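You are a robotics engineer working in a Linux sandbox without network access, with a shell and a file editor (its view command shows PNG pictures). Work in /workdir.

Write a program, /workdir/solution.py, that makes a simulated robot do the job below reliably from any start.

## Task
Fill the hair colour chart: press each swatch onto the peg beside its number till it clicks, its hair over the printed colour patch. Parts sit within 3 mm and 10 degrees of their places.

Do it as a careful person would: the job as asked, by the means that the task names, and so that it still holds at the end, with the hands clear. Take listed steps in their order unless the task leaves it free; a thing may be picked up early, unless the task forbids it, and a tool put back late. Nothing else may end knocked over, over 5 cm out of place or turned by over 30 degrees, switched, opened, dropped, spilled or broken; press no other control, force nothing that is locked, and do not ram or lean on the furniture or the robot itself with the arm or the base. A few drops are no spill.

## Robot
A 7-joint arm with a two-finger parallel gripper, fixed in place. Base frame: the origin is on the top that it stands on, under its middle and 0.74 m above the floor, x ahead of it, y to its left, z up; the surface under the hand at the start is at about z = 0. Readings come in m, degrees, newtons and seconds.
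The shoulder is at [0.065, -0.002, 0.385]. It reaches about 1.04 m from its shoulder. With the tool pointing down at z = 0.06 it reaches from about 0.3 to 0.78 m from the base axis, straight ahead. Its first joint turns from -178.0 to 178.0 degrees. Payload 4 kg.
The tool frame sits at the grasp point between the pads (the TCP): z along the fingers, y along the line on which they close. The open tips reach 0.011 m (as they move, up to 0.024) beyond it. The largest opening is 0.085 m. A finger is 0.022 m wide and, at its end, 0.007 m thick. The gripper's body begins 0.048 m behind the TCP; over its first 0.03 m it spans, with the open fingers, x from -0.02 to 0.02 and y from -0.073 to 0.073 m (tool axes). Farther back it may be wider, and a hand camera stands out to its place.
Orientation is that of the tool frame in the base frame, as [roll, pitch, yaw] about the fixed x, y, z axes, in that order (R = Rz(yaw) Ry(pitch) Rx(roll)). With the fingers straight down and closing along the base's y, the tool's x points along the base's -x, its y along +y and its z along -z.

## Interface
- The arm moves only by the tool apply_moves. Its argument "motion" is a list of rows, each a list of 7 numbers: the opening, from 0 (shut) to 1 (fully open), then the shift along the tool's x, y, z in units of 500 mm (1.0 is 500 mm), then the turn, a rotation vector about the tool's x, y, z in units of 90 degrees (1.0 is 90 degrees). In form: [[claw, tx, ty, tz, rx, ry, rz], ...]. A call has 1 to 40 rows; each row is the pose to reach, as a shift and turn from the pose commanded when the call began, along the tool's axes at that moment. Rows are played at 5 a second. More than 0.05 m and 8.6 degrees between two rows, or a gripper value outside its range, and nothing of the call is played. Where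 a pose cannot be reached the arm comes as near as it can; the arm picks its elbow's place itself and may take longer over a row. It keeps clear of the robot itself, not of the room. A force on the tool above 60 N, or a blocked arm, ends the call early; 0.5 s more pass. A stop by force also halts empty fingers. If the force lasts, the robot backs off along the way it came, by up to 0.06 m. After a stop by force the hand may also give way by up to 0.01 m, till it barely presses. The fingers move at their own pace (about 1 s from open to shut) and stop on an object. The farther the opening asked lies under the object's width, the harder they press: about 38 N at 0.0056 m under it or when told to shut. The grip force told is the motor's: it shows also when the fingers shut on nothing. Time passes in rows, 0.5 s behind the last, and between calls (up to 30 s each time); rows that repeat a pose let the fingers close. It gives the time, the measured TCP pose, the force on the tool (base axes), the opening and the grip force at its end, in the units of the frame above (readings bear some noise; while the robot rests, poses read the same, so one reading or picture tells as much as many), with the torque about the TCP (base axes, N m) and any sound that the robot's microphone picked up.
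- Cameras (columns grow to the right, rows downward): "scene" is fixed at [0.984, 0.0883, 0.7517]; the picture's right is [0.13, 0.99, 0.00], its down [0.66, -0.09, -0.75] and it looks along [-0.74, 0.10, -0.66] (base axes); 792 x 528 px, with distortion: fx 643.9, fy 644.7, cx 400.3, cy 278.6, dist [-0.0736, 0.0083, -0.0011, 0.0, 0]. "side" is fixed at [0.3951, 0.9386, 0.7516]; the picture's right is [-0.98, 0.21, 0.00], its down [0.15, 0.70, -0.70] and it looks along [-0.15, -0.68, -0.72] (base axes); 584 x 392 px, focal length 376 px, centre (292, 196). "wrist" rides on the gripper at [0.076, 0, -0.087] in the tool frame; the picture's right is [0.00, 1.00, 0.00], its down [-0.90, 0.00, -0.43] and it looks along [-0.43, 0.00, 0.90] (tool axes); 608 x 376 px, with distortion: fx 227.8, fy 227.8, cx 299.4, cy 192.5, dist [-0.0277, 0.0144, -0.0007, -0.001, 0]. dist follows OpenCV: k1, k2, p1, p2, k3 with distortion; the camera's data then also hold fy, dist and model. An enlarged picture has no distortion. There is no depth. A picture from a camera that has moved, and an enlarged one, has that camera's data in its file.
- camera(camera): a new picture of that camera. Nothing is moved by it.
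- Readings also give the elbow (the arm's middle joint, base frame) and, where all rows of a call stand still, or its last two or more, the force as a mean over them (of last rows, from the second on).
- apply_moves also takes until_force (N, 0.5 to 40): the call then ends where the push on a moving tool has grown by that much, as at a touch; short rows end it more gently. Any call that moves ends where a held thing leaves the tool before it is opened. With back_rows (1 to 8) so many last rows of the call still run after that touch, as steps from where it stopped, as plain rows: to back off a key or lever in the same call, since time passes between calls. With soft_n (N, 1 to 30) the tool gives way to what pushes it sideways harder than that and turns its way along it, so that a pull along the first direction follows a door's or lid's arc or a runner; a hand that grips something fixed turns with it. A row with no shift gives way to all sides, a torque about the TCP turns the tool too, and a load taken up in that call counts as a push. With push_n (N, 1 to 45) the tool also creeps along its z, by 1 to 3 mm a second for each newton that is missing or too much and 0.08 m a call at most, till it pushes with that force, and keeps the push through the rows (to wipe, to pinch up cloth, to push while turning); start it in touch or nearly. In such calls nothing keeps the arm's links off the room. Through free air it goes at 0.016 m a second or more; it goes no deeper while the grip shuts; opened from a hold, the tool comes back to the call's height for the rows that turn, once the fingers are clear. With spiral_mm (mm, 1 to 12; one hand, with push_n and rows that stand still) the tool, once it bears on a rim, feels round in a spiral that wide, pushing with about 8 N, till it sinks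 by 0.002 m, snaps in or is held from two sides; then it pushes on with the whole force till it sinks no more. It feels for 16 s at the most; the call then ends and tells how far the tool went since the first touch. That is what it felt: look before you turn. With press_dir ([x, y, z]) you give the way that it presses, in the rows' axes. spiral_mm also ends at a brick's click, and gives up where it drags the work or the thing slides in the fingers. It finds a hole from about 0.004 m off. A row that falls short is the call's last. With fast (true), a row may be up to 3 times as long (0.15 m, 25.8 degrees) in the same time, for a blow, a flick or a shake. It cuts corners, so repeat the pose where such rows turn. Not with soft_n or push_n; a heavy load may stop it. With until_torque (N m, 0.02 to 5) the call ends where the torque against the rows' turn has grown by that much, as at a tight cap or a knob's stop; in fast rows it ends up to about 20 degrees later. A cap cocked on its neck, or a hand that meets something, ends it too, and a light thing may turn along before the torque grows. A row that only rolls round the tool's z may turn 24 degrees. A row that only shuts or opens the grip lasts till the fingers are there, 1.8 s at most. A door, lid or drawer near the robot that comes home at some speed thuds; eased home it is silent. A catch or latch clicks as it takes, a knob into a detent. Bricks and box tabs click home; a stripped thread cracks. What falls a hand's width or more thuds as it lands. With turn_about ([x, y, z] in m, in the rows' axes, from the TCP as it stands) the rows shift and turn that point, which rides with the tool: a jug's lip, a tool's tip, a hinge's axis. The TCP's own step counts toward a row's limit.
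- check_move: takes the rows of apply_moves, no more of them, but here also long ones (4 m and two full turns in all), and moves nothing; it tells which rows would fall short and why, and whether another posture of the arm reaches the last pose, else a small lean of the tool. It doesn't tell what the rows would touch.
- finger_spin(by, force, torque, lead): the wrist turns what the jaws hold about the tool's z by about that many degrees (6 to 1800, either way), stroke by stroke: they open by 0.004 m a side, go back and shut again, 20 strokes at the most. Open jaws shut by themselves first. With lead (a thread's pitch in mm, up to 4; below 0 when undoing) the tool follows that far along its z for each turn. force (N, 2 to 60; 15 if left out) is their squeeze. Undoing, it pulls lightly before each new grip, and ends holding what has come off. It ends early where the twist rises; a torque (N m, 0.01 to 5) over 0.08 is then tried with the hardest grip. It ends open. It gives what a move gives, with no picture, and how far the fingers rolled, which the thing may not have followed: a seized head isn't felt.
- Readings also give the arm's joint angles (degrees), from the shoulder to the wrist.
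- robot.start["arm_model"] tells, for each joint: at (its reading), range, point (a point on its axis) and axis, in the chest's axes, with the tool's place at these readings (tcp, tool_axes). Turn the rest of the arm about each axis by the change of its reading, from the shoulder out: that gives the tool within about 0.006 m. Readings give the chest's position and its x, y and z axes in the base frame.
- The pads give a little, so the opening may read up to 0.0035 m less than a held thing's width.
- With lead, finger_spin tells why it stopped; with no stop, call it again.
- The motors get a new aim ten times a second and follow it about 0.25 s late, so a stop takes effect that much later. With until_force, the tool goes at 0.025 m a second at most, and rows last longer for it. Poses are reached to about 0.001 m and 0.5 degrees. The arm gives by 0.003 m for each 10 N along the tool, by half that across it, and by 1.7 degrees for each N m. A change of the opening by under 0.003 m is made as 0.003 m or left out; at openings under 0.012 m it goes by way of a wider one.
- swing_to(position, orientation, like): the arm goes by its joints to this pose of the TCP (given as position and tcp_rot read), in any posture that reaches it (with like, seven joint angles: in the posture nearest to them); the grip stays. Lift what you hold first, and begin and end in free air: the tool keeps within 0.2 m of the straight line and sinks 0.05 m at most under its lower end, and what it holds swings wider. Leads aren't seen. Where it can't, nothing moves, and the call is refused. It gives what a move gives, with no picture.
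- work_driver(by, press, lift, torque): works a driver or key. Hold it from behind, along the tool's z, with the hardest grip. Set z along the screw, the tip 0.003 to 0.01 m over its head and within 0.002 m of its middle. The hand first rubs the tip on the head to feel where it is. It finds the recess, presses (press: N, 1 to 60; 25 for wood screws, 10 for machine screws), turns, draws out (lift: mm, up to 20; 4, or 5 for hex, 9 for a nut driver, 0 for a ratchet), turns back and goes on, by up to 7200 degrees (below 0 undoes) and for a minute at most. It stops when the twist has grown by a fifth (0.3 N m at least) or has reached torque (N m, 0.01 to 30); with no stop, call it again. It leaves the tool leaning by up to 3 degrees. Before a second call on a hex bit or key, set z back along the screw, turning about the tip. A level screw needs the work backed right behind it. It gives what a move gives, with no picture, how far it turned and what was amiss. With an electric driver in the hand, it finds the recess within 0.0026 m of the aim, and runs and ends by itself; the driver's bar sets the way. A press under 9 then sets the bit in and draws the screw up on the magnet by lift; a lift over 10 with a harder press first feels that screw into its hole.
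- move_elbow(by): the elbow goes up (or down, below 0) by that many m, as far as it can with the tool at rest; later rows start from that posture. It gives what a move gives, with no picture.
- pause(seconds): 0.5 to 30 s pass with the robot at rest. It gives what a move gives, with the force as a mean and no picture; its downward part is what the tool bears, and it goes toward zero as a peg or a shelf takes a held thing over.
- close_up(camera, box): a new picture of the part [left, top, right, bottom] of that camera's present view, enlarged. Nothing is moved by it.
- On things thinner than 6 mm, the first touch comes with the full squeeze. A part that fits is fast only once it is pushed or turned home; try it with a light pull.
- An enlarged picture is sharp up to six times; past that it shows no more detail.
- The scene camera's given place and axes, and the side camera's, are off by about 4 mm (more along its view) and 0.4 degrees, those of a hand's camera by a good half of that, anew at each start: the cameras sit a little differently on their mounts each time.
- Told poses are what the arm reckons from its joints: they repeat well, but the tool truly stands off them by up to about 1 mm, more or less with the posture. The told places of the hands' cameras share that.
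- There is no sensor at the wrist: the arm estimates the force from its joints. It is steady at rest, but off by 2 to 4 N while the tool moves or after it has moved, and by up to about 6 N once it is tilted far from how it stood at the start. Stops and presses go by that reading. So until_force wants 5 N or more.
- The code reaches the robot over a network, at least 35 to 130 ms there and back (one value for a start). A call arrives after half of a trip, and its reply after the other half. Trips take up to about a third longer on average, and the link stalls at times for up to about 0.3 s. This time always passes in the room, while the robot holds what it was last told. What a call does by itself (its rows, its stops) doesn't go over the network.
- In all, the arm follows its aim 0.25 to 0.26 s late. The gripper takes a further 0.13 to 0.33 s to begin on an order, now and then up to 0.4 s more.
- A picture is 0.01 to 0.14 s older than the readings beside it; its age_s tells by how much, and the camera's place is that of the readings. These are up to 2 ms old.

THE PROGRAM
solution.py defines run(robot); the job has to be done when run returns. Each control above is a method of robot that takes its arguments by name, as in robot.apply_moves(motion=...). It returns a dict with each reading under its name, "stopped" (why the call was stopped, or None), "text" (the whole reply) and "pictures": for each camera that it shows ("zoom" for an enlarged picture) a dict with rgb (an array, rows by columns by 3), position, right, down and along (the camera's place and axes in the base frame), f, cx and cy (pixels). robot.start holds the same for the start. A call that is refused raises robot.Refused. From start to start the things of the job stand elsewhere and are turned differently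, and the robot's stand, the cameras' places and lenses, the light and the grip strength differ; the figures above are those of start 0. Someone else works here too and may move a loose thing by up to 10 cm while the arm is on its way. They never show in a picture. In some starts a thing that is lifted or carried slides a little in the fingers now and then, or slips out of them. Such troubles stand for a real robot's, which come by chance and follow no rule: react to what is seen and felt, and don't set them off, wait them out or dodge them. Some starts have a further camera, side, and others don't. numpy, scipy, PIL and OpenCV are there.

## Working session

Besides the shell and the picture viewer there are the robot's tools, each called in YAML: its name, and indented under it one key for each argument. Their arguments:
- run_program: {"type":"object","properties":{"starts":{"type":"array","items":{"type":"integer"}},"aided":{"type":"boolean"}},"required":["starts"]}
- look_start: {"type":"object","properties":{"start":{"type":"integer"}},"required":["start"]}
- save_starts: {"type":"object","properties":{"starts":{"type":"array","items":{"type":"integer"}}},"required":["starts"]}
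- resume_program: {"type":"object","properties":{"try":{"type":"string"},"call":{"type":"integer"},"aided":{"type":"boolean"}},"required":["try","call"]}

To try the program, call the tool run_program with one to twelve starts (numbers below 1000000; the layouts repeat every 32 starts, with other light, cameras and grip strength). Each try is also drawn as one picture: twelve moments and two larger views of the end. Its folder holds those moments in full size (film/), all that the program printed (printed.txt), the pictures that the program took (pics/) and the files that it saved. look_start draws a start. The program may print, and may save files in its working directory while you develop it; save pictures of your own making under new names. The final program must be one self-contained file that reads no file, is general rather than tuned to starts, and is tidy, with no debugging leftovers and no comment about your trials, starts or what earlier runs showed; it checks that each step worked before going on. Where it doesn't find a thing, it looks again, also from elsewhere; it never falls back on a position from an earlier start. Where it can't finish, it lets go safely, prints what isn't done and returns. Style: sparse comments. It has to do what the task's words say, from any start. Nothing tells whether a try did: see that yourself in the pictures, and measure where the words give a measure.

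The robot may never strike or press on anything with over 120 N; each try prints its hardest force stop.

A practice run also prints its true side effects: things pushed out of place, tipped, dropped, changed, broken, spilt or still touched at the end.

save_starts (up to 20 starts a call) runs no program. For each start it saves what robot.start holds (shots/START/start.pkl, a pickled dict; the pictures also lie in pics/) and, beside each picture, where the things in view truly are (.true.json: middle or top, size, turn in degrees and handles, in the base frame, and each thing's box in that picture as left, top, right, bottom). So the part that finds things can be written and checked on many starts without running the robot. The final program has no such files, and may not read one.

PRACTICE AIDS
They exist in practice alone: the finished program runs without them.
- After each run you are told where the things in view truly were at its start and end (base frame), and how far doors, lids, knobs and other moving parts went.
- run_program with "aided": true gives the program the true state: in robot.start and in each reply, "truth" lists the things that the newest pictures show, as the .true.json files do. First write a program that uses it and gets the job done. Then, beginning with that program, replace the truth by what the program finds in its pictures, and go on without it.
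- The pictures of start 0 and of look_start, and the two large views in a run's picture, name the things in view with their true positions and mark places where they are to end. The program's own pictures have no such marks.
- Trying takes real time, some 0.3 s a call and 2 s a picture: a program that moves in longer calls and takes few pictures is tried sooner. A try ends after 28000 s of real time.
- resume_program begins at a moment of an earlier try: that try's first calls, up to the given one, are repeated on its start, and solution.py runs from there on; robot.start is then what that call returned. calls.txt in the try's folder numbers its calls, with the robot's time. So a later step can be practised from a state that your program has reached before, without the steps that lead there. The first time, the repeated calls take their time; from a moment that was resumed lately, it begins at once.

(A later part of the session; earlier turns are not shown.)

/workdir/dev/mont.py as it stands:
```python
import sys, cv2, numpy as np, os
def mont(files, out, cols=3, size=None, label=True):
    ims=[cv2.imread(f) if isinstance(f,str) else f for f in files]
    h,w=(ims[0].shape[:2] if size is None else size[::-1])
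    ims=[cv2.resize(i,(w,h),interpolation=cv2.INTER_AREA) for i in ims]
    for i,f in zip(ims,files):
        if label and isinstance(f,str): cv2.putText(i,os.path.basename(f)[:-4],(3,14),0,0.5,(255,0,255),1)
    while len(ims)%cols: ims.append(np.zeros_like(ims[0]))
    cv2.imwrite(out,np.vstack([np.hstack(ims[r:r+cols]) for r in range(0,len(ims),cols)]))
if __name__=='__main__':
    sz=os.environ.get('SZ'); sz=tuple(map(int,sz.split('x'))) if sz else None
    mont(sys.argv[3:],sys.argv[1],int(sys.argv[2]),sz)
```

```bash
cd /workdir; cat dev/p5_label.py dev/p4_chart.py dev/p6_room.py
```

```text
# ---------------------------------------------------------------- the swatches

def signature(ink, blob):
    """A blob's middle and stretch, and the spectrum of the ink on rings once that is undone."""
    values, vectors = np.linalg.eigh(np.cov(blob.T))
    stretch = vectors * np.sqrt(np.maximum(values, 1e-6)) @ vectors.T
    turns = np.radians(np.arange(0, 360, 3))
    rings = np.linspace(0.3, 2.3, 11)[:, None, None] * np.stack([np.cos(turns), np.sin(turns)], -1)
    seen = sample(ink, (blob.mean(0) + rings @ stretch)[..., ::-1])
    seen = (seen - seen.mean()) * np.sqrt(rings[:, :1, 0])
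    return blob.mean(0), stretch, np.fft.rfft(seen / (np.linalg.norm(seen) + 1e-9))


def tint(colour, paper):
    return np.log(colour / np.maximum(paper, 1) + 0.05)


class Swatch(Print):
    """The number on a swatch's head, the colour of its hair, its peg and where it is now."""
    ON_HEAD = pose([0, 0, HEAD[2]])
    HAIR = lattice([19, 23, 27, 31], [-4, 0, 4], [7]).reshape(-1, 3) * MM
    SHAPE = np.vstack([block((-9, -12, 0), (9, 12, 16), 2), block((9, -10, 4), (28, 10, 14), 2),
                       block((28, -8, 3), (40, 8, 9), 2)])

    def __init__(self, number, colour, peg):
        taller, wider, shift = LABEL_SETTING.get(number, (0, 0, 0))
        super().__init__([o * [1 + taller / 100, 1 + wider / 100] + [0, shift * MM]
                          for o in typeset(number)], 0.5 * MM)
        self.number, self.colour, self.peg = number, colour, peg
        self.T = self.last_seen = None
        self.seated, self.grain, self.facings, self.barred = False, np.inf, [UP], set()
        step = 0.3 * MM
        ink, self.grid = render(self.outlines, HEAD[:2] / 2 - 1.8 * MM, step)
        self.ink = cv2.GaussianBlur(ink, (0, 0), 1.2)
        middle, stretch, self.spectrum = signature(self.ink, np.argwhere(ink > 0.5))
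        self.middle, self.stretch = self.grid[0, 0] + flat(middle * step), stretch * step

    def poses(self, view, middle, affine):
        """The two poses, mirrored about the line of sight, that give this shape in the view."""
        spots = middle + np.vstack([[0, 0], affine.T * MM])
        rays = unit(view.rays(spots[:, ::-1]))
        slopes = (rays[1:] - rays[0]) / MM
        sides, sizes, _ = np.linalg.svd(slopes)
        sink = np.sqrt(1 - (sizes[1] / sizes[0]) ** 2) * sides[:, 1]
        for sign in (1, -1):
            x, y = slopes / sizes[0] + sign * np.outer(sink, rays[0])
            turn = turn_of(np.column_stack([x, y, np.cross(x, y)]))
            yield view.T @ pose(rays[0] / sizes[0], turn) @ pose(-self.middle)

    def likeness(self, view, T):
        seen = sample(view.white, view.project(carry(T, self.grid)))
        seen = cv2.GaussianBlur(seen, (0, 0), 0.8)
        paper = cv2.morphologyEx(seen, cv2.MORPH_CLOSE, np.ones((17, 17), np.uint8))
        return correlation(-seen / (paper + 5), self.ink)

    def colour_miss(self, view, T):
        pixels = view.project(carry(T @ inverse(self.ON_HEAD), self.HAIR))
        pixels = pixels[view.holds(pixels)]
        if len(pixels) < 3:
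            return 0.35
        paper = np.percentile(sample(view.rgb, view.project(carry(T, self.grid[::3, ::3]))), 75, (0, 1))
        miss = tint(np.median(sample(view.rgb, pixels), 0), paper) - self.colour
        return np.linalg.norm(miss - miss.mean()) + 0.3 * abs(miss.mean())

    def put(self, T, grain=np.inf, facings=None):
        self.T, self.last_seen = T, (T @ self.ON_HEAD)[:3, 3]
        self.grain, self.facings = grain, facings or [T[:3, 2]]


class Sighting:
    """A swatch in one view, with the one or two poses that fit, each with its likeness."""

    def __init__(self, swatch, view, fits):
        self.swatch = swatch
        self.likeness, label = max(fits, key=lambda f: f[0])
        self.options = [(score, T @ inverse(Swatch.ON_HEAD)) for score, T in fits]
        self.merit = self.likeness - 0.1 * min(swatch.colour_miss(view, T) for _, T in fits)
        self.at = label[:3, 3]
        self.sight = unit(self.at - view.T[:3, 3])
        self.grain = np.linalg.norm(self.at - view.T[:3, 3]) / view.f[0]

    def covers(self, view, pixel):
        return np.linalg.norm(view.project(self.at) - pixel) * self.grain < 10 * MM

    def likeliest(self, facings):
        def doubt(option):
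            score, T = option
            return min(angle(T[:3, 2], n) for n in facings) + 0.3 * angle(T[:3, 2], UP) - 500 * score

        return min(self.options, key=doubt)[1]


def ink_blobs(view, level):
    """The picture's ink, and the blobs and pairs of blobs that have the size of a number."""
    def per_mm(pixels):
        sinking = np.maximum(-(view.rays(pixels) @ view.T[2, :3]), 0.05)
        return view.f[0] * MM * sinking / (view.T[2, 3] - level)

    scale = per_mm(view.size / 2)[0]
    kernel = np.ones((2 * int(2.6 * scale + 1) + 1,) * 2, np.uint8)
    smooth = cv2.GaussianBlur(view.rgb.mean(2), (0, 0), max(0.4, 0.15 * scale))
    ink = 1 - (smooth + 8) / (cv2.morphologyEx(smooth, cv2.MORPH_CLOSE, kernel) + 8)
    found = []
    for share in (0.5, 0.3):
        mask = ink > np.maximum(share * cv2.dilate(ink, kernel), 0.13)
        _, parts, stats, middles = cv2.connectedComponentsWithStats(mask.astype(np.uint8))
        middles = np.nan_to_num(middles)
        scales = per_mm(middles)
        areas, lengths = stats[:, 4] / scales ** 2, stats[:, 2:4].max(1) / scales
        blobs = {}
        for k in np.flatnonzero((areas > 6) & (areas < 170) & (lengths < 30) & (stats[:, 4] > 12)):
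            left, top, width, height = stats[k, :4]
            blobs[k] = np.argwhere(parts[top:top + height, left:left + width] == k) + [top, left]
        found += [np.vstack([blobs[a], blobs[b]]) for a, b in itertools.combinations(blobs, 2)
                  if np.hypot(*(middles[a] - middles[b])) < 12.5 * scales[a]] + list(blobs.values())
    return cv2.GaussianBlur(ink, (0, 0), 0.25 * scale), found


def read_labels(view, swatches, level, heights):
    """Swatches whose labels show in the view, near the height level and within heights."""
    ink, blobs = ink_blobs(view, level)
    spectra = np.conj([swatch.spectrum for swatch in swatches])
    eye = view.T[:3, 3]
    found = []
    for blob in blobs:
        if any(s.likeness > 0.97 and s.covers(view, blob.mean(0)[::-1]) for s in found):
            continue
        middle, stretch, spectrum = signature(ink, blob)
        match = np.fft.irfft((spectra * spectrum).sum(1))
        peaks = ((match == ndimage.maximum_filter1d(match, 15, mode='wrap'))
                 & (match > max(0.62, match.max() - 0.12)))
        for k, turn in sorted(np.argwhere(peaks), key=lambda p: -match[tuple(p)])[:3]:
            swatch, fits = swatches[k], []
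            affine = stretch @ pose(turn=[0, 0, 3 * turn])[:2, :2] @ inverse(swatch.stretch)
            for T in swatch.poses(view, middle, affine):
                factor = (eye[2] - np.clip(T[2, 3], *heights)) / max(eye[2] - T[2, 3], MM)
                T[:3, 3] = eye + factor * (T[:3, 3] - eye)
                if abs(factor - 1) < 0.15 and swatch.likeness(view, T) > 0.6:
                    T, _ = fit_pose([view], [swatch], T, [6 * MM] * 3 + [15] * 3,
                                    np.array([1.4, 1.1, 1.1]) * MM)
                    fits.append((swatch.likeness(view, T), T))
            fits = [(score, T) for score, T in fits
                    if score > 0.84 and heights[0] - 8 * MM < T[2, 3] < heights[1] + 8 * MM]
            if fits:
                found.append(Sighting(swatch, view, fits))
    best = []
    for s in sorted(found, key=lambda s: -s.merit):
        if s.merit > 0.83 and all(s.swatch is not o.swatch and np.linalg.norm(s.at - o.at) > 12 * MM
                                  for o in best):
            best.append(s)
    return best


# ---------------------------------------------------------------- the chart

def match_plan(view, layout, step, around, radius, headings):
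    """Where a layout best matches the view's picture of a level plane: a score and a pose."""
    count = int(radius / step)
    axis = np.arange(-count, count + 1) * step
    plan = sample(cv2.GaussianBlur(view.white, (0, 0), 1),
                  view.project(carry(around, flat(lattice(axis, axis)))))
    plan += 20 * (plan == 0) * (np.indices(plan.shape).sum(0) // 3 % 2).astype(np.float32)
    best = (-1, around)
    for heading in headings:
        spin = cv2.getRotationMatrix2D((count, count), -heading, 1)
        turned = cv2.warpAffine(plan, spin, plan.shape, borderMode=cv2.BORDER_REFLECT)
        _, score, _, corner = cv2.minMaxLoc(cv2.matchTemplate(turned, layout, cv2.TM_CCOEFF_NORMED))
        if score > best[0]:
            middle = (np.array(corner[::-1]) + np.array(layout.shape) // 2 - count) * step
            best = (score, around @ pose(turn=[0, 0, heading]) @ pose(flat(middle)))
    return best


def spot_chart(view):
    """The best match of the chart's layout in a picture: its score and a rough pose."""
    step = 4 * MM
    cells = lattice(np.arange(-26, 27) * step, np.arange(-42, 43) * step)

    def box(middle, half):
        return np.clip((half - np.abs(cells - middle)) / step + 0.5, 0, 1).prod(-1)

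    layout = 0.45 + 0.55 * box(0, CHART_HALF)
    for peg in PEGS[:, :2]:
        layout -= 0.7 * box(peg + PATCH_AT, PATCH_HALF)
        layout -= 0.35 * box(peg + NUMBER_AT, np.array([8, 11]) * MM)
        layout -= 0.25 * box(peg, np.array([5, 6]) * MM)
    layout = cv2.GaussianBlur(layout.astype(np.float32), (0, 0), 0.7)
    return match_plan(view, layout, step, pose(UP * (MAT_THICK + CHART_THICK)), 0.88, range(0, 360, 3))


def patch_outline(peg):
    return rectangle(peg[:2] + PATCH_AT, PATCH_HALF)


def calibrate(views, chart):
    """The wrist camera's offset from its told pose, the chart's pose, and the points that fit."""
    def place(x):
        mount, T = pose(x[:3], x[3:6]), chart @ pose(x[6:9], x[9:])
        return [inverse(view.told @ mount) @ T for view in views]

    patches = Print([patch_outline(peg) for peg in PEGS], 2.9 * MM)
    x, hits = fit(views, [patches] * len(views), place,
                  [4 * MM] * 3 + [0.4] * 3 + [10 * MM, 10 * MM, 3 * MM, 0.1, 0.1, 3],
                  np.array([8, 8, 5, 3, 1.5, 1.5]) * MM)
    return pose(x[:3], x[3:6]), chart @ pose(x[6:9], x[9:]), hits


class Chart:
    """The chart's pose, and what is printed beside each peg."""
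    NUMBERS = [str(n) for n in range(1, 100)]
    SHAPE = np.vstack([flat(lattice(*(np.arange(-h, h, 1.9 * MM) for h in CHART_HALF))).reshape(-1, 3)]
                      + [peg + block((-3, -5, 7), (3, 5, 8), 2) for peg in PEGS])

    def __init__(self, T, views):
        self.T = T
        drawn = [render(self.outlines(n), np.array([11, 14]) * MM, 0.5 * MM) for n in self.NUMBERS]
        inks = np.array([cv2.GaussianBlur(ink, (0, 0), 1).ravel() for ink, _ in drawn])
        self.inks, self.grid = unit(inks - inks.mean(1, keepdims=True)), drawn[0][1]
        self.swatches = [self.read_field(views, peg) for peg in PEGS]

    @staticmethod
    def outlines(number, at=0):
        return [o * CHART_TYPE_SCALE[len(number)] + at for o in typeset(number)]

    def read_number(self, view, T, peg):
        pixels = view.project(carry(T, peg + flat(NUMBER_AT) + self.grid))
        seen = sample(view.white, pixels).ravel()
        scores = self.inks @ unit(seen.mean() - seen) * view.holds(pixels).all()
        return scores.max(), self.NUMBERS[scores.argmax()]

    def read_field(self, views, peg):
        score, number = max(self.read_number(view, self.T, peg) for view in views)
        colours = []
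        for view in views:
            paper = view.project(carry(self.T, peg + flat(NUMBER_AT) + self.grid))
            patch = view.project(carry(self.T, peg + flat(PATCH_AT) + 0.45 * self.grid))
            if view.holds(paper).all() and view.holds(patch).all():
                colours.append(tint(np.median(sample(view.rgb, patch), (0, 1)),
                                    np.percentile(sample(view.rgb, paper), 75, (0, 1))))
        if score < 0.85 or not colours:
            raise Setback('a number on the chart is unreadable')
        return Swatch(number, min(colours, key=np.min), peg)

    def seat(self, swatch):
        return self.T @ pose(swatch.peg)

    def numbers(self):
        return [o for s in self.swatches for o in self.outlines(s.number, s.peg[:2] + NUMBER_AT)]

    def legible(self, view, T):
        readings = [(s, *self.read_number(view, T, s.peg)) for s in self.swatches]
        return [s for s, score, number in readings if score > 0.85 and number == s.number]

    def track(self, view, guess=None):
        """Refits the pose to the view, from the last one or a guess; False if that doesn't fit."""
        ink = Print(self.numbers() + [patch_outline(s.peg) for s in self.swatches if not s.seated], MM)
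        start, tilt = (self.T, 0.03) if guess is None else (guess, 2)
        T, hits = fit_pose([view], [ink], start, [3 * MM] * 3 + [tilt, tilt, 1],
                           np.array([3, 2.5, 1.5, 1]) * MM)
        found = hits[0] > 150 and len(self.legible(view, T)) >= (1 if guess is None else 3)
        if found:
            self.T = T
        return found

    def find_again(self, view):
        ink = render(self.numbers(), CHART_HALF, 2 * MM)[0]
        layout = cv2.GaussianBlur(ink, (0, 0), 3) - cv2.GaussianBlur(ink, (0, 0), 0.5)
        return self.track(view, match_plan(view, layout, 2 * MM, self.T, 0.36, range(-90, 91))[1])


# ---------------------------------------------------------------- the table top

def chroma(rgb):
    logs = np.log(rgb + 4)
    return logs - logs.mean(-1, keepdims=True)


def ground_masks(view, site):
    """The pixels that show bare mat and bare table; their colours are taken from round the site."""
    smooth = cv2.GaussianBlur(view.rgb, (0, 0), 0.8)

    def commonest(xs, ys):
        quarter = lattice(np.linspace(*xs, 8), np.linspace(*ys, 16)).reshape(-1, 1, 2)
        spots = (quarter * rectangle(0, MM)).reshape(-1, 2)
        pixels = view.project(carry(site, flat(spots, -CHART_THICK)))
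        seen = sample(smooth, pixels)
        seen = seen[view.holds(pixels) & (seen.max(1) > 70)]
        close = np.linalg.norm(chroma(seen) - chroma(seen)[:, None], axis=2) < 0.05
        return seen[close[close.sum(1).argmax()]].mean(0) if len(seen) > 20 else np.full(3, 200)

    paper = chroma(commonest((0, 90), (0, 155)))
    hues = chroma(smooth) - paper
    masks = []
    for colour in commonest((0, 70), (180, 340)), commonest((130, 220), (0, 400)):
        hue = chroma(colour) - paper
        masks.append((np.linalg.norm(hues - 1.2 * hue, axis=2) < 0.65 * np.linalg.norm(hue))
                     & (smooth.sum(2) > 0.35 * colour.sum()))
    return masks


class Table:
    """Heights round the site. All space counts as taken until bare ground was seen through it."""
    CELL, LAYER = 2 * MM, 6 * MM
    HALF, TALLEST = np.array([0.45, 0.72]), 0.18

    def __init__(self, site):
        self.site = site
        self.frame = raised(site, -MAT_THICK - CHART_THICK)
        axes = [(np.arange(-n, n) + 0.5) * self.CELL for n in np.round(self.HALF / self.CELL)]
        self.cells = carry(self.frame, flat(lattice(*axes)))
        self.levels = np.arange(self.LAYER / 2, self.TALLEST, self.LAYER)
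        self.voxels = self.cells[1::3, 1::3, None] + UP * self.levels[:, None]
        self.taken = np.ones(self.voxels.shape[:3], bool)
        self.seen = np.zeros((2,) + self.cells.shape[:2], bool)
        self.ground, self.bulk = np.zeros(self.seen.shape, np.float32)

    def index(self, points):
        ij = (carry(inverse(self.frame), points)[..., :2] + self.HALF) / self.CELL
        return tuple(np.clip(ij.astype(int), 0, np.array(self.ground.shape) - 1).T)

    def carve(self, view, chart):
        """Frees the space in front of bare ground; returns where small things lie."""
        bare = np.any(ground_masks(view, self.site), 0).astype(np.uint8)
        rim = rectangle(0, CHART_HALF + 4 * MM)
        rim = np.vstack([np.linspace(a, b, 12) for a, b in zip(rim, np.roll(rim, 1, 0))])
        rim = view.project(carry(chart, np.vstack([flat(rim), flat(rim, -CHART_THICK)])))
        cv2.fillConvexPoly(bare, cv2.convexHull(rim.astype(np.int32)), 1)
        bare = cv2.morphologyEx(bare, cv2.MORPH_CLOSE, np.ones((5, 5), np.uint8))
        _, parts, stats, middles = cv2.connectedComponentsWithStats(1 - bare)
        rays = view.rays(np.nan_to_num(middles)) @ view.T[:3, :3].T
        depths = (view.T[2, 3] - self.frame[2, 3] - HEAD[2]) / np.maximum(-rays[:, 2], 0.01)
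        sizes = np.sqrt(stats[:, 4]) * depths / view.f[0]
        reach = 2 * int(0.011 * view.f[0]) + 1
        free = cv2.erode(bare | (sizes < 0.07)[parts], np.ones((reach, reach), np.uint8))

        pixels = view.project(self.voxels[self.taken])
        columns, rows = np.clip(pixels + 0.5, 0, view.size - 1).astype(int).T
        self.taken[self.taken] = ~(view.holds(pixels) & (free[rows, columns] > 0))
        supported = ndimage.maximum_filter(self.taken[..., self.levels < 0.06].any(-1), 7)
        tops = (self.taken * self.levels).max(-1) * supported
        self.bulk = np.kron(tops, np.ones((3, 3))).astype(np.float32)
        return list((view.T[:3, 3] + rays * depths[:, None])[(sizes > 0.011) & (sizes < 0.07)])

    def trace_mat(self, view):
        pixels = view.project(self.cells + UP * MAT_THICK)
        for seen, mask in zip(self.seen, ground_masks(view, self.site)):
            seen |= sample(mask.astype(np.float32), pixels) > 0.5
        mat = ndimage.binary_opening(self.seen[0] & ~self.seen[1], iterations=4)
        parts = ndimage.label(mat)[0]
        near = (np.abs(carry(inverse(self.site), self.cells)[..., :2]) < CHART_HALF + 0.05).all(-1)
        corners = np.argwhere(mat & np.isin(parts, np.unique(parts[near])))[:, ::-1]
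        self.ground[:] = 0
        if len(corners):
            outline = cv2.boxPoints(cv2.minAreaRect(corners.astype(np.float32)))
            cv2.fillConvexPoly(self.ground, np.round(outline * 16).astype(np.int32), MAT_THICK, shift=4)

    def relief(self, things, roomy):
        """The height of everything, things (points) included, widened by a margin."""
        heights = self.ground.copy()
        np.maximum.at(heights, self.index(things), (things[:, 2] - self.frame[2, 3]).astype(np.float32))
        small, large = (cv2.getStructuringElement(cv2.MORPH_ELLIPSE, (n, n))
                        for n in ((7, 21) if roomy else (3, 5)))
        return np.maximum(cv2.dilate(heights, small), cv2.dilate(self.bulk, large)) + self.frame[2, 3]

    def clearance(self, relief, points):
        return (points[:, 2] - relief[self.index(points)]).min()

    def free_spots(self, relief, radius=0.06):
        window = np.ones((2 * int(radius / self.CELL) + 1,) * 2, np.uint8)
        even = (cv2.dilate(relief, window) - cv2.erode(relief, window) < MM)[::12, ::12]
        return np.column_stack([self.cells[::12, ::12][even][:, :2], relief[::12, ::12][even]])
```

```bash
cd /workdir; cat dev/p7_job.py; cat dev/z_trace.py; cat dev/pl.sh dev/lv.py dev/build.sh
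```

```text
# ---------------------------------------------------------------- the job

UPRIGHT, STANDING = np.eye(4), pose(UP * HEAD[0] / 2, [0, -90, 0])


class Grasp:
    """A way to hold a head, across its sides (axis 1) or from label to socket (axis 2).

    bite is how far the fingertips pass the head's middle; with a roll, the closing jaws
    turn the head into line.
    """

    def __init__(self, axis, pitch, flip, roll, bite, shift):
        self.kind, self.width = (axis, pitch, flip, roll), HEAD[axis]
        self.opening = self.width + (7 + abs(roll) / 5) * MM
        middle = pose(UP * HEAD[2] / 2, [90 * (axis - 1), 0, 0]) @ pose(turn=[0, pitch, 0])
        hand = pose([shift * MM, 0, TIP - bite * MM], [0, 0, flip]) @ DOWN
        self.taking, self.holding = middle @ pose(turn=[roll, 0, 0]) @ hand, middle @ hand
        self.lean = angle(self.holding[:3, 2], -UP)
        self.cost = 0.6 * min(self.lean, 60) + 1.2 * abs(roll) + 3 * (4 - bite) + abs(shift)


def all_grasps():
    """For each way of turning the hand, its grasps, the best first."""
    pitches = ([(1, p) for p in (*range(-32, 33, 8), -45, 45, 55, 125, 135)]
               + [(2, p) for p in (45, 55, 125, 135)])
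    return [sorted((Grasp(axis, pitch, flip, roll, bite, shift)
                    for bite in (4, 2, 0, -2, -3) for shift in (0, -4, 4)), key=lambda g: g.cost)
            for axis, pitch in pitches for flip in (0, 180) for roll in (0, -8, 8, -16, 16)]


def can_rest(holding, rest):
    """Whether the hand stays off the ground when the swatch in it rests like this."""
    return carry(rest @ holding, hand_points(RELEASE))[:, 2].min() > 1.5 * MM


class Job:
    def __init__(self, robot):
        self.robot, self.arm = robot, Arm(robot)
        self.chart = self.table = self.held = self.holding = None
        self.hints = []
        self.grasps = all_grasps()

    # ---- getting about

    def relief(self, roomy, without=None):
        things = [carry(self.chart.seat(s) if s.seated else s.T, Swatch.SHAPE)
                  for s in self.chart.swatches if s is not without and (s.seated or s.T is not None)]
        return self.table.relief(np.vstack(things + [carry(self.chart.T, Chart.SHAPE)]), roomy)

    def travel(self, goal, then=()):
        """Goes to the goal by the lowest clear way; False, with nothing moved, if there is none."""
        arm = self.arm
        body = hand_points(max(arm.opening, arm.state['width']))
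        if self.held:
            body = np.vstack([body, carry(inverse(self.holding), Swatch.SHAPE)])
        relief = self.table and self.relief(roomy=False)
        for height in (0.077, 0.11, 0.15, 0.19, 0.24):
            up, over = (raised(T, max(0, height - T[2, 3])) for T in (arm.aim, goal))
            if self.table and all(self.table.clearance(relief, carry(T, body)) > 8 * MM
                                  for T in arm.route(up, over, 10 * MM, 5)):
                break
        path, last = [], arm.aim
        for T, stride in (up, 20 * MM), (over, 45 * MM), (goal, 20 * MM):
            if not alike(last, T, MM, 1):
                path, last = path + arm.route(last, T, stride) + [T], T
        path = path[:-1] + [goal]
        if not arm.can_follow(path + list(then)):
            return False
        arm.follow(path)
        return True

    def face(self, target, heading, distance, **slant):
        poses = self.arm.vantages(target, heading, distance, **slant)
        if self.table:
            relief, body = self.relief(roomy=True), hand_points(self.arm.opening)
            poses = (T for T in poses if self.table.clearance(relief, carry(T, body)) > 10 * MM)
        for T in itertools.islice(poses, 10):
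            try:
                if self.travel(T):
                    return True
            except Setback:
                if self.held:
                    raise
        return False

    def heading(self):
        return np.degrees(np.arctan2(-self.arm.T[1, 0], -self.arm.T[0, 0]))

    # ---- finding things

    def fixed_views(self):
        return [View(self.robot.camera(camera=name)['pictures'][name])
                for name in self.robot.start['pictures'] if name != 'wrist']

    def find_chart(self):
        arm = self.arm
        for bearing in (20, -30, 70, -80, 120):
            fixed = self.fixed_views()
            score, guess = max(map(spot_chart, fixed + [arm.look()]), key=lambda found: found[0])
            try:
                if score > 0.45:
                    return self.learn_chart(guess, fixed)
            except Setback as setback:
                print(f'Looking for the chart again: {setback}')
            self.travel(arm.from_polar([0.38, bearing, 0.3, 0, 0, 0]))
        raise Setback('the chart was not found')

    def learn_chart(self, guess, fixed):
        """Looks at the chart from four sides, which also shows how the wrist camera sits."""
        arm = self.arm
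        twist = arm.polar(guess @ DOWN)[5]
        sides = sorted(((0, 0, -0.04), (-90, 22, 0.05), (180, -20, 0.04), (90, 15, -0.05)),
                       key=lambda side: wrap(twist + side[0]), reverse=bool(arm.twist() > 0))
        close, wide = [], []
        for heading, pitch, along in sides:
            target = carry(guess, [0, along, 0])
            if self.face(target, turn_of(guess)[2] + heading, 0.26, pitch=pitch):
                close.append(arm.look(target, 0.125))
                wide.append(arm.look())
        if len(close) < 3:
            raise Setback('it is out of reach')
        mount, T, hits = calibrate(close, max(map(spot_chart, close), key=lambda f: f[0])[1])
        if hits.min() < 100:
            raise Setback('its pictures do not agree')
        for view in close + wide:
            view.T = view.told @ mount
        self.chart, arm.mount = Chart(T, close), mount
        self.table = Table(pose(T[:3, 3], UP * turn_of(T)))
        for view in fixed + wide:
            self.hints += self.table.carve(view, T)
        for view in wide:
            self.table.trace_mat(view)

    def map_round(self):
        view = self.arm.look()
        self.hints += self.table.carve(view, self.chart.T)
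        self.table.trace_mat(view)

    def observe(self, target, half):
        """Reads the labels round the target and notes where those swatches lie."""
        chart, view = self.chart, self.arm.look(target, half)
        printed = [view.project(carry(chart.seat(s), flat(NUMBER_AT))) for s in chart.legible(view, chart.T)]
        relief = self.table.relief(carry(chart.T, Chart.SHAPE), roomy=False)
        seen = []
        for sighting in read_labels(view, chart.swatches, target[2], (0.008, 0.055)):
            swatch, grain = sighting.swatch, sighting.grain
            if swatch.seated or any(sighting.covers(view, pixel) for pixel in printed):
                continue
            known = swatch.T is not None and np.linalg.norm(sighting.at - swatch.last_seen) < 25 * MM
            if not known and swatch.T is not None and sighting.likeness < 0.95:
                continue
            seen.append(swatch)
            if not known or grain < max(1.3 * swatch.grain, 0.4 * MM):
                T = sighting.likeliest(swatch.facings if known else [UP])
                # A distant label's depth is vague: slide it along the line of sight until it rests.
                play = max(0, 20 * grain - 3 * MM)
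                afloat = self.table.clearance(relief, carry(T, Swatch.SHAPE))
                if afloat > -0.03:
                    T = pose(sighting.sight * np.clip(afloat, -play, play)) @ T
                swatch.put(T, grain, [option[:3, 2] for _, option in sighting.options])
        return seen

    def survey(self):
        site, arm = self.table.site, self.arm
        twist = arm.polar(site @ DOWN)[5]
        for end in sorted((1, -1), key=lambda e: abs(wrap(twist - 90 * e) - arm.twist())):
            for along, heading in (0.26, -90 * end), (0.41, -90 * end), (0.36, 180):
                target = carry(site, [0.01, along * end, 0])
                if self.face(target, turn_of(site)[2] + heading, 0.29):
                    self.map_round()
                    self.observe(target, 0.115)

    def unexplained(self, swatch):
        """Places where something small was seen that is no known swatch, the likeliest first."""
        known = [carry(s.T, [15 * MM, 0, 0]) for s in self.chart.swatches if s.T is not None]
        left = [h for h in self.hints if all(np.linalg.norm((h - k)[:2]) > 0.03 for k in known)
                and np.linalg.norm(h - self.table.site[:3, 3]) < 0.58]
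        places = []
        while left:
            near = np.linalg.norm(np.array(left) - np.array(left)[:, None], axis=2) < 0.03
            group = near[near.sum(1).argmax()]
            places.append(np.array(left)[group].mean(0))
            left = list(np.array(left)[~group])
        return ([] if swatch.last_seen is None else [swatch.last_seen]) + places[:3]

    def search_steps(self, swatch):
        """Ever wider ways of looking for a swatch; yields after each look."""
        if swatch.last_seen is not None:
            for turn, distance, half in (0, 0.2, 0.07), (90, 0.29, 0.13):
                if self.face(swatch.last_seen, self.heading() + turn, distance):
                    yield self.observe(swatch.last_seen, half)
            self.hints = []
            self.check_chart()
            yield self.observe(self.chart.T[:3, 3], 0.115)
            yield self.survey()
        places = self.unexplained(swatch)
        for place in places:
            if self.face(place, self.heading(), 0.2):
                yield self.observe(place, 0.06)
        for place, side, twist in itertools.product(places, (58, -58), range(-150, 151, 60)):
            heading = np.sign(side) * twist - self.arm.polar(pose(place) @ DOWN)[5]
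            if self.face(place, heading, 0.32, side=side):
                yield self.observe(place, 0.05)

    def search(self, swatch):
        if not any(swatch.T is not None for _ in self.search_steps(swatch)):
            swatch.last_seen = self.chart.T[:3, 3]
            raise Setback('it was not found')

    def check_chart(self):
        """Looks at the whole chart from above, and finds it again if it was moved."""
        chart, arm = self.chart, self.arm
        for turn in (180, 90, -90):
            if self.face(chart.T[:3, 3], turn_of(chart.T)[2] + turn, 0.3):
                view = arm.look(chart.T[:3, 3], 0.16)
                if chart.track(view) or chart.find_again(view):
                    return
        raise Setback('the chart is out of sight')

    # ---- taking a swatch

    def plan_grasps(self, swatch):
        """The grasps that reach the swatch freely, the best first."""
        arm, table = self.arm, self.table
        levels = [(0, 2.5 * MM, self.relief(True, swatch)), (20, 1.2 * MM, self.relief(False, swatch))]
        standing = angle(swatch.T[:3, 0], UP) < 30

        def crowding(grasp):
            points = carry(swatch.T @ grasp.taking, hand_points(grasp.opening))
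            back = -(swatch.T @ grasp.taking)[:3, 2]
            for cost, need, relief in levels:
                if all(table.clearance(relief, points + back * d) > need
                       for d in np.linspace(0, HOVER, 5)):
                    return cost
            return np.inf

        options = []
        for family in self.grasps:
            T = swatch.T @ family[0].taking
            if (family[0].kind in swatch.barred or angle(T[:3, 2], -UP) > 60
                    or not arm.within_reach(T) or not arm.within_reach(T @ pose(-UP * HOVER))):
                continue
            cost, best = np.inf, None
            for grasp in family:
                if grasp.cost >= cost:
                    break
                detour = (0 if self.can_seat(swatch, grasp.holding)
                          else 100 if can_rest(grasp.holding, UPRIGHT)
                          else 200 if can_rest(grasp.holding, STANDING) and not standing else np.inf)
                total = grasp.cost + detour + (crowding(grasp) if detour < cost else 0)
                if total < cost:
                    cost, best = total, grasp
            if best:
                twists = [arm.twist(), arm.polar(T)[5], arm.polar(self.chart.seat(swatch) @ best.holding)[5]]
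                options.append((cost + 0.03 * np.abs(np.diff(twists)).sum(), best))
        return [grasp for _, grasp in sorted(options, key=lambda option: option[0])]

    def can_seat(self, swatch, holding):
        goal = self.chart.seat(swatch) @ holding
        return (angle(holding[:3, 2], -UP) < 36 and can_rest(holding, UPRIGHT)
                and self.arm.within_reach(goal))

    def confirm(self, swatch, halves=(0.055, 0.022)):
        """Measures the swatch again from where the hand is, if its label faces the camera."""
        eye = (self.arm.T @ self.arm.camera)[:3, 3]
        if angle(swatch.T[:3, 2], unit(eye - swatch.last_seen)) < 55:
            if not all(swatch in self.observe(swatch.last_seen, half) for half in halves):
                swatch.T = None
                raise Setback('it is no longer where it was')

    def pick(self, swatch):
        arm = self.arm
        for looks in range(4):
            for grasp in self.plan_grasps(swatch)[:15]:
                goal, near, hover = (swatch.T @ grasp.taking @ pose(-UP * back)
                                     for back in (0, 20 * MM, HOVER))
                arm.opening = grasp.opening
                if looks and alike(arm.T, hover, 20 * MM, 18):
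                    path = arm.route(arm.aim, near, 5 * MM, 3) + arm.route(near, goal, 3.5 * MM)
                    if arm.can_follow(path):
                        return self.take(swatch, grasp, path)
                elif self.travel(hover, [goal]):
                    break
            else:
                break
            self.confirm(swatch)
        for turn in (0, 120):
            if self.face(swatch.last_seen, self.heading() + turn, 0.22):
                self.map_round()
                self.observe(swatch.last_seen, 0.05)
        swatch.barred.clear()
        raise Setback('the hand has no room round it')

    def take(self, swatch, grasp, path):
        arm = self.arm
        arm.play(path, until_force=TOUCH + 1)
        arrived = alike(arm.T, path[-1], 3 * MM, 3)
        if arrived and HEAD[2] - 3 * MM < arm.grip(0) < HEAD[1] + 3 * MM:
            self.held, self.holding, swatch.T = swatch, grasp.holding, None
            swatch.barred.clear()
            return
        swatch.barred.add(grasp.kind)
        arm.grip(grasp.opening + 4 * MM * arrived)
        arm.play(arm.line(-arm.T[:3, 2] * 40 * MM, 15 * MM))
        raise Setback('the jaws missed it' if arrived else 'the hand touched something')

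    def let_go(self, swatch):
        arm = self.arm
        swatch.put(arm.T @ inverse(self.holding))
        self.held = None
        arm.grip(arm.state['width'] + RELEASE - HEAD[1])
        arm.play(arm.line(UP * 30 * MM, 12 * MM))

    def set_down(self, swatch):
        """Lays the swatch on free ground, as near to upright as this grasp allows."""
        arm = self.arm
        rest = max((UPRIGHT, STANDING), key=lambda r: (can_rest(self.holding, r), -(r @ self.holding)[2, 2]
                                                       + (r is UPRIGHT) * can_rest(self.holding, r)))
        relief, body = self.relief(roomy=True), hand_points(RELEASE)
        spots = self.table.free_spots(relief)
        radii = np.linalg.norm((spots - arm.shoulder)[:, :2], axis=1)
        costs = np.linalg.norm(spots - arm.T[:3, 3], axis=1) + 3 * np.abs(radii - 0.42)
        for spot, turn in itertools.product(spots[np.argsort(costs)[:30]], (0, 60, -60, 120, -120, 180)):
            goal = pose(spot, UP * (turn_of(self.chart.T) + turn)) @ rest @ self.holding
            above = raised(goal, 14 * MM)
            if (arm.within_reach(goal) and self.table.clearance(relief, carry(goal, body)) > -5 * MM
                    and self.travel(above, [goal])):
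                arm.feel(-UP * 18 * MM, 2 * MM)
                return self.let_go(swatch)
        raise Setback('there is no free place to lay it down')

    # ---- seating a swatch

    def measure_hold(self, swatch):
        """Updates how the swatch sits in the jaws, from a picture of its label."""
        arm = self.arm
        label = arm.T @ inverse(self.holding) @ Swatch.ON_HEAD
        view, z = arm.look(label[:3, 3], 18 * MM), label[2, 3]
        for sighting in read_labels(view, self.chart.swatches, z, (z - 12 * MM, z + 12 * MM)):
            T = sighting.likeliest([label[:3, 2]]) @ Swatch.ON_HEAD
            if sighting.swatch is swatch and gap(T, label)[0] < 15 * MM:
                jaws = arm.T[:3, 1] * np.sign(arm.T[:3, 1] @ T[:3, 1])
                if angle(T[:3, 1], jaws) < 5:
                    T[:3, :3] = pose(turn=turn_between(T[:3, 1], jaws))[:3, :3] @ T[:3, :3]
                    T, _ = fit_pose([view], [swatch], T, [3 * MM] * 3 + [0.03, 5, 1], [MM, 0.7 * MM])
                self.holding = Swatch.ON_HEAD @ inverse(T) @ arm.T
                return
        raise Setback('its label does not show in the hand')

    def on_peg(self, swatch, T):
        offset = inverse(self.chart.seat(swatch)) @ T
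        return (np.hypot(*offset[:2, 3]) < 3 * MM and offset[2, 3] < 4.5 * MM
                and np.linalg.norm(turn_of(offset)) < 10)

    def hover_over_peg(self, swatch):
        """Brings the swatch over its peg and measures both; False if this grasp can't seat it."""
        chart, checked = self.chart, False
        for _ in range(4):
            goal = chart.seat(swatch) @ self.holding
            if not (self.can_seat(swatch, raised(self.holding, MM))
                    and self.travel(raised(goal, 28 * MM), [goal])):
                return False
            if chart.track(self.arm.look(carry(chart.T, swatch.peg * [1, 0.7, 1]), 0.085)) or checked:
                self.measure_hold(swatch)
                if alike(goal, chart.seat(swatch) @ self.holding, 6 * MM, 6):
                    return True
            else:
                self.check_chart()
                checked = True
        raise Setback('it could not be lined up with its peg')

    def insert(self, swatch):
        arm = self.arm
        for nudge in np.array([[0, 0], [0, 0], [1, 0], [-1, 0], [0, 1], [0, -1]]) * 1.1 * MM:
            if not self.hover_over_peg(swatch):
                return self.set_down(swatch)
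            seat = self.chart.seat(swatch)
            arm.settle(seat @ pose(flat(nudge, PEG_HEIGHT + 3 * MM)) @ self.holding)
            arm.clicked = False
            arm.feel(-seat[:3, 2] * (PEG_HEIGHT + 6 * MM), 1.4 * MM)
            if arm.clicked or self.on_peg(swatch, arm.T @ inverse(self.holding)):
                self.let_go(swatch)
                swatch.seated = arm.clicked
                if not swatch.seated:
                    self.confirm(swatch, [0.022])
                return
            arm.play(arm.line(seat[:3, 2] * 15 * MM, 5 * MM))
        raise Setback('it does not go onto its peg')

    def press_home(self, swatch):
        """Presses a swatch that sits on its peg with the shut fingertips."""
        arm, seat = self.arm, self.chart.seat(swatch)
        poses = [seat @ Swatch.ON_HEAD @ pose(turn=[0, pitch, 0])
                 @ pose([-np.sign(pitch) * FINGER_HALF, 0, TIP + MM], [0, 0, flip]) @ DOWN
                 for pitch in range(-32, 33, 8) for flip in (0, 180)]
        poses.sort(key=lambda T: 3 * angle(T[:3, 2], -UP) + gap(T, arm.T)[1])
        arm.opening = 0
        if not any(self.travel(raised(T, 7 * MM), [T]) for T in poses if arm.within_reach(T)):
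            raise Setback('it cannot be pressed from above')
        if arm.state['width'] > 3 * MM:
            arm.grip(0)
        arm.clicked, unloaded = False, np.array(arm.state['ft_force'])
        if arm.feel(-seat[:3, 2] * 14 * MM, 2 * MM):
            arm.press(seat[:3, 2], unloaded, [38, 48, 53])
        arm.play(arm.line(seat[:3, 2] * 40 * MM, 14 * MM))
        swatch.seated = arm.clicked
        if not swatch.seated:
            swatch.T = None
            raise Setback('it did not click')

    # ---- the whole

    def fit_swatch(self, swatch):
        for _ in range(6):
            if swatch.T is None:
                self.search(swatch)
            if self.on_peg(swatch, swatch.T):
                self.press_home(swatch)
            else:
                self.arm.raise_elbow()
                self.pick(swatch)
                self.insert(swatch)
            if swatch.seated:
                return
        raise Setback('no grasp suits its peg')

    def recover(self):
        """Gets the hand empty and clear after a setback."""
        arm, swatch = self.arm, self.held
        if swatch and arm.grip(0) > 8 * MM:
            try:
                self.set_down(swatch)
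            except Setback:
                if self.held and arm.grip(0) > 8 * MM:
                    arm.feel(-UP * (arm.T[2, 3] - TIP), 3 * MM)
                    self.let_go(swatch)
        if self.held:
            self.held, swatch.last_seen = None, flat(arm.T[:2, 3], self.chart.T[2, 3])
        arm.opening = max(RELEASE, arm.opening)

    def inspect(self):
        """Looks over the chart; a swatch that isn't seen on its peg is no longer counted as done."""
        chart = self.chart
        unseen = [s for s in chart.swatches if s.seated]
        self.check_chart()
        for turn, along in itertools.product((180, -90), (-0.07, 0.05)):
            target = carry(chart.T, [0, along, HEAD[2]])
            if unseen and self.face(target, turn_of(chart.T)[2] + turn, 0.22):
                view = self.arm.look(target, 0.085)
                chart.track(view)
                for swatch in list(unseen):
                    label = chart.seat(swatch) @ Swatch.ON_HEAD
                    T, _ = fit_pose([view], [swatch], label, [2 * MM, 2 * MM, 0.1 * MM, 0.1, 0.1, 5],
                                    np.array([1.4, 1.1]) * MM)
                    if swatch.likeness(view, T) > 0.88 and alike(T, label, 2 * MM, 7):
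                        unseen.remove(swatch)
        for swatch in unseen:
            swatch.put(chart.seat(swatch))
            swatch.seated, swatch.T = False, None

    def fill(self):
        self.find_chart()
        self.survey()
        setbacks = {swatch: 0 for swatch in self.chart.swatches}
        for _ in range(3):
            while due := [s for s, count in setbacks.items() if not s.seated and count < 6]:
                swatch = min(due, key=lambda s: (setbacks[s] // 2, s.T is not None))
                try:
                    self.fit_swatch(swatch)
                except Setback as setback:
                    print(f'Swatch {swatch.number}: {setback}')
                    setbacks[swatch] += 1
                    self.recover()
            self.inspect()
            if all(s.seated or count >= 6 for s, count in setbacks.items()):
                break


def run(robot):
    job = Job(robot)
    try:
        job.fill()
    except (Setback, robot.Refused) as setback:
        print(f'Stopped: {setback}')
    left = [s.number for s in job.chart.swatches if not s.seated] if job.chart else ['all']
    print(f'Not done: swatches {", ".join(left)}' if left else 'All swatches are on their pegs.')


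# ---- DEV TRACE
import time as _time, traceback as _tb, pickle as _pickle
np.set_printoptions(suppress=True, precision=1, linewidth=200)
_J = []; _D = [0]; _LOG = []; _SUM = []
def _p(*a): print(f"{_J[0].arm.state['time'] if _J else 0:6.1f}", ' ' * _D[0], *a)
def _T(T): return f"{T[:3, 3] * 1000} tilt{angle(T[:3, 2], UP):.1f} yaw{np.degrees(np.arctan2(T[1, 0], T[0, 0])):.1f}" if T is not None else None
def _wrap(cls, name, post=None, quiet=False):
    f = getattr(cls, name)
    def g(self, *a, **k):
        tag = name + ' ' + ' '.join(x.number for x in a if isinstance(x, Swatch))
        if not quiet: _p(tag)
        _D[0] += 1
        try: r = f(self, *a, **k)
        except Setback as e:
            if name == 'fit_swatch': _SUM.append(f"{a[0].number}@{_J[0].arm.state['time']:.0f}: {str(e)[:60]}")
            raise
        finally: _D[0] -= 1
        if post:
            o = post(self, r, *a, **k)
            if o: _p(tag, '->', o)
        return r
    setattr(cls, name, g)
for _n in 'find_chart survey search check_chart pick insert press_home fit_swatch recover inspect'.split(): _wrap(Job, _n)
_wrap(Job, 'set_down', lambda j, r, s: _SUM.append(f'{s.number} laid') or _T(s.T))
_wrap(Job, 'learn_chart', lambda j, r, *a: f"{_T(j.chart.T)} mount {j.arm.mount[:3, 3] * 1000} {turn_of(j.arm.mount)} {[s.number for s in j.chart.swatches]}")
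_wrap(Job, 'observe', lambda j, r, t, h: f"h{h} " + ('; '.join(f"{s.number} {_T(s.T)}" for s in r) if len(r) < 3 else ' '.join(s.number for s in r)), True)
_take = Job.take
def _tk(j, s, g, path):
    _p('take', s.number, f"{g.kind} cost {g.cost:.0f} hold {g.holding[:3, 3] * 1000} joints {np.round(j.arm.state['joint angles'])}"); return _take(j, s, g, path)
Job.take = _tk
_wrap(Job, 'measure_hold', lambda j, r, s: f"{j.holding[:3, 3] * 1000} z {np.degrees(j.holding[:2, 2])} y {np.degrees(j.holding[0, 1]):.1f} w {j.arm.state['width']}", True)
_wrap(Job, 'on_peg', lambda j, r, s, T: gap(T, j.chart.seat(s))[0] < 0.02 and f"{r} {(inverse(j.chart.seat(s)) @ T)[:3, 3] * 1000} {turn_of(inverse(j.chart.seat(s)) @ T)}", True)
_wrap(Job, 'face', lambda j, r, *a, **k: not r and f'FAILED {a} {k}', True)
_wrap(Chart, 'track', lambda c, r, v, *a: f"{r} {_T(c.T)} legible {len(c.legible(v, c.T))}", True)
_wrap(Arm, 'settle', lambda a, r, T: f"{(a.T - T)[:3, 3] * 1000} {gap(a.T, T)[1]:.1f}deg F{a.state['ft_force']} w {a.state['width']}", True)
_wrap(Arm, 'feel', lambda a, r, *x: f"{a.T[:3, 3] * 1000} F{a.state['ft_force']} {a.state['stopped']}", True)
_wrap(Arm, 'grip', lambda a, r, o: f"{r} F{a.state['ft_force']}", True)
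def _keep(a, v, *x):
    _LOG.append((f"{a.state['time']:.0f}", dict(rgb=v.rgb.astype(np.uint8), position=v.T[:3, 3], right=v.T[:3, 0], down=v.T[:3, 1], along=v.T[:3, 2], f=v.f[0], fy=v.f[1], cx=v.centre[0] + .5, cy=v.centre[1] + .5, dist=v.dist, tool=a.T)))
    return f'#{len(_LOG) - 1}'
_wrap(Arm, 'look', _keep, True)
_press = Arm.press; _PR = [False]
def _pp(self, *a):
    _PR[0] = True
    try: return _press(self, *a)
    finally: _PR[0] = False
Arm.press = _pp
class _Robot:
    def __init__(self, r): self.r = r; self.snaps = 0; self.peak = 0
    def __getattr__(self, n): return getattr(self.r, n)
    def check_move(self, **k):
        try: r = self.r.check_move(**k)
        except self.r.Refused as e: _p('CHECK REFUSED', e); raise
        if 'fall short' in r['text']: _p('CHECK', r['text'].replace('\n', ' ')[:260])
        return r
    def move_elbow(self, **k):
        r = self.r.move_elbow(**k); _p('elbow', np.round(r['joint angles']), r['position'], r['time']); return r
    def apply_moves(self, **k):
        r = self.r.apply_moves(**k)
        h = re.findall('heard:.*', r['text']); self.snaps += 'snap' in str(h); self.peak = max(self.peak, np.linalg.norm(r['ft_force']))
        if _PR[0] or h or (r['stopped'] and k.get('until_force') != TOUCH): _p('  move', np.array(r['position']) * 1000, r['ft_force'], r['width'], r['stopped'] or '', *h)
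        return r
_init = Job.__init__
def _ji(self, robot): _init(self, robot); _J.append(self)
Job.__init__ = _ji
_run = run
def run(robot):
    R = _Robot(robot)
    try: _run(R)
    except Exception: _SUM.append(_tb.format_exc()[-900:])
    j = _J[0]
    _pickle.dump(dict(log=_LOG, relief=j.table and j.relief(False), site=j.table and j.table.site, chart=j.chart and j.chart.T, colours=j.chart and {s.number: s.colour for s in j.chart.swatches}), open('log.pkl', 'wb'))
    print(' ' * 2500)
    print('SUMMARY t', j.arm.state['time'], 'snaps', R.snaps, f'peak {R.peak:.0f}', 'left', j.chart and [s.number for s in j.chart.swatches if not s.seated], _SUM)
#!/bin/bash
# pl.sh run t0 t1
grep -v '^ *$' /workdir/runs/$1/printed.txt | sed 's/stopped in row \([0-9]*\): the force on the tool changed.*/TOUCH \1/; s/; the commanded pose.*//; s/  */ /g' | cut -c1-${W:-170} | awk -v a=$2 -v b=$3 '{if($1+0>0)t=$1+0} t>=a&&t<=b{ if(/look ->/){printf "%s ", $NF; next}; print}'
import sys,pickle,cv2,os
sys.path.insert(0,'/workdir/dev')
from mont import mont
ims=[]
for a in sys.argv[2:]:
    if not a.isdigit(): L=pickle.load(open(f'/workdir/runs/{a}/log.pkl','rb'))['log']; continue
    n,p=L[int(a)]; i=p['rgb'][:,:,::-1].copy(); cv2.putText(i,f'{a} t{n}',(3,14),0,0.5,(255,0,255),1); ims.append(i)
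sz=os.environ.get('SZ'); sz=tuple(map(int,sz.split('x'))) if sz else None
mont(ims,'/workdir/v/m.png',int(sys.argv[1]),sz)
#!/bin/bash
# build.sh [extra parts...]  -> ../solution.py
cd /workdir/dev; cat p1_base.py p2_view.py p3_arm.py p5_label.py p4_chart.py p6_room.py p7_job.py "$@" > ../solution.py; python3 -c "import sys; sys.dont_write_bytecode=True; sys.path.insert(0,'..'); import solution"; python3 -m pyflakes ../solution.py 2>/dev/null; wc -l ../solution.py
```

```bash
cd /workdir; ls runs/011_start46; W=200 dev/pl.sh 011_start46 0 75 | head -70
```

```text
calls.txt
film
film.png
log.pkl
pics
printed.txt
solution.py
 0.0 find_chart 
#0  0.0 learn_chart 
#1 #2 #3 #4 #5 #6 #7 #8  23.7 learn_chart -> [344.2 310.2 22.9] tilt0.0 yaw0.3 mount [-1.3 -0. -3.1] [ 0.2 0.1 -0.1] ['1', '4', '7', '8', '10', '26', '34', '39', '45', '48', '52', '57', '63', '71', '75']
 23.7 survey 
#9 #10  28.8 observe -> h0.115 45 4 39 8 57 71
#11 #12  31.1 observe -> h0.115 52 45 1 71 48
#13 #14  34.9 observe -> h0.115 45 4 52 8 39 57 71
#15 #16  40.1 observe -> h0.115 48 7 63 34 26
#17 #18  42.5 observe -> h0.115 48 75 10 63
#19 #20  46.3 observe -> h0.115 48 7 75 10 63 34 26
 46.3 fit_swatch 1
 46.3 pick 1
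 46.3 face -> FAILED (array([ 0.5, -0.1, 0. ]), np.float64(-179.7841350143571), 0.22) {}
 46.3 face -> FAILED (array([ 0.5, -0.1, 0. ]), np.float64(-59.784135014357105), 0.22) {}
Swatch 1: the hand has no room round it
 46.3 recover 
 46.3 fit_swatch 1
 46.3 pick 1
 46.3 face -> FAILED (array([ 0.5, -0.1, 0. ]), np.float64(-179.7841350143571), 0.22) {}
 46.3 face -> FAILED (array([ 0.5, -0.1, 0. ]), np.float64(-59.784135014357105), 0.22) {}
Swatch 1: the hand has no room round it
 46.3 recover 
 46.3 fit_swatch 4
 46.3 pick 4
#21  53.7 observe -> h0.055 4 [396.9 68.4 9.8] tilt3.4 yaw-109.3
#22  53.7 observe -> h0.022 4 [396.9 68.5 9.8] tilt3.6 yaw-109.3
 53.7 take 4 (1, 0, 180, 0) cost 0 hold [ 0. 0. 27.] joints [ -3. 40. -9. 134. -47. 1. -67.]
 59.2 grip -> 0.024 F[1.2, 0.3, 2.5]
 59.2 insert 4
#23  63.7 track -> True [343.9 310.6 22.5] tilt0.0 yaw0.3 legible 6
#24  63.7 measure_hold 4 -> [-0.2 -0.3 26.6] z [-0.1 0. ] y 0.1 w 0.024
 66.4 settle -> [0.3 0.3 0.3] 0.2deg F[1.1, -1.4, 0.7] w 0.024
 69.0 feel -> [275.4 237.3 51.3] F[-1.3, 1.2, 2.4] TOUCH 10
 69.0 on_peg 4 -> True [0.4 0.4 2.1] [ 0.1 0. -0.1]
 70.1 grip -> 0.0329 F[-1.1, 1.3, 1.7]
#25  71.3 observe -> h0.022 4 [275.4 237.6 24.5] tilt0.3 yaw0.7
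 71.3 on_peg 4 -> True [0.2 0.4 1.9] [ 0.3 -0.3 0.4]
 71.3 press_home 4
 74.9 feel -> [275.6 237.5 63. ] F[0.8, 0.1, 2.7] TOUCH 7
 74.9 move [275.5 237.4 61.9] [-0.8, -2.3, 30.9] 0.0 heard: snap
```

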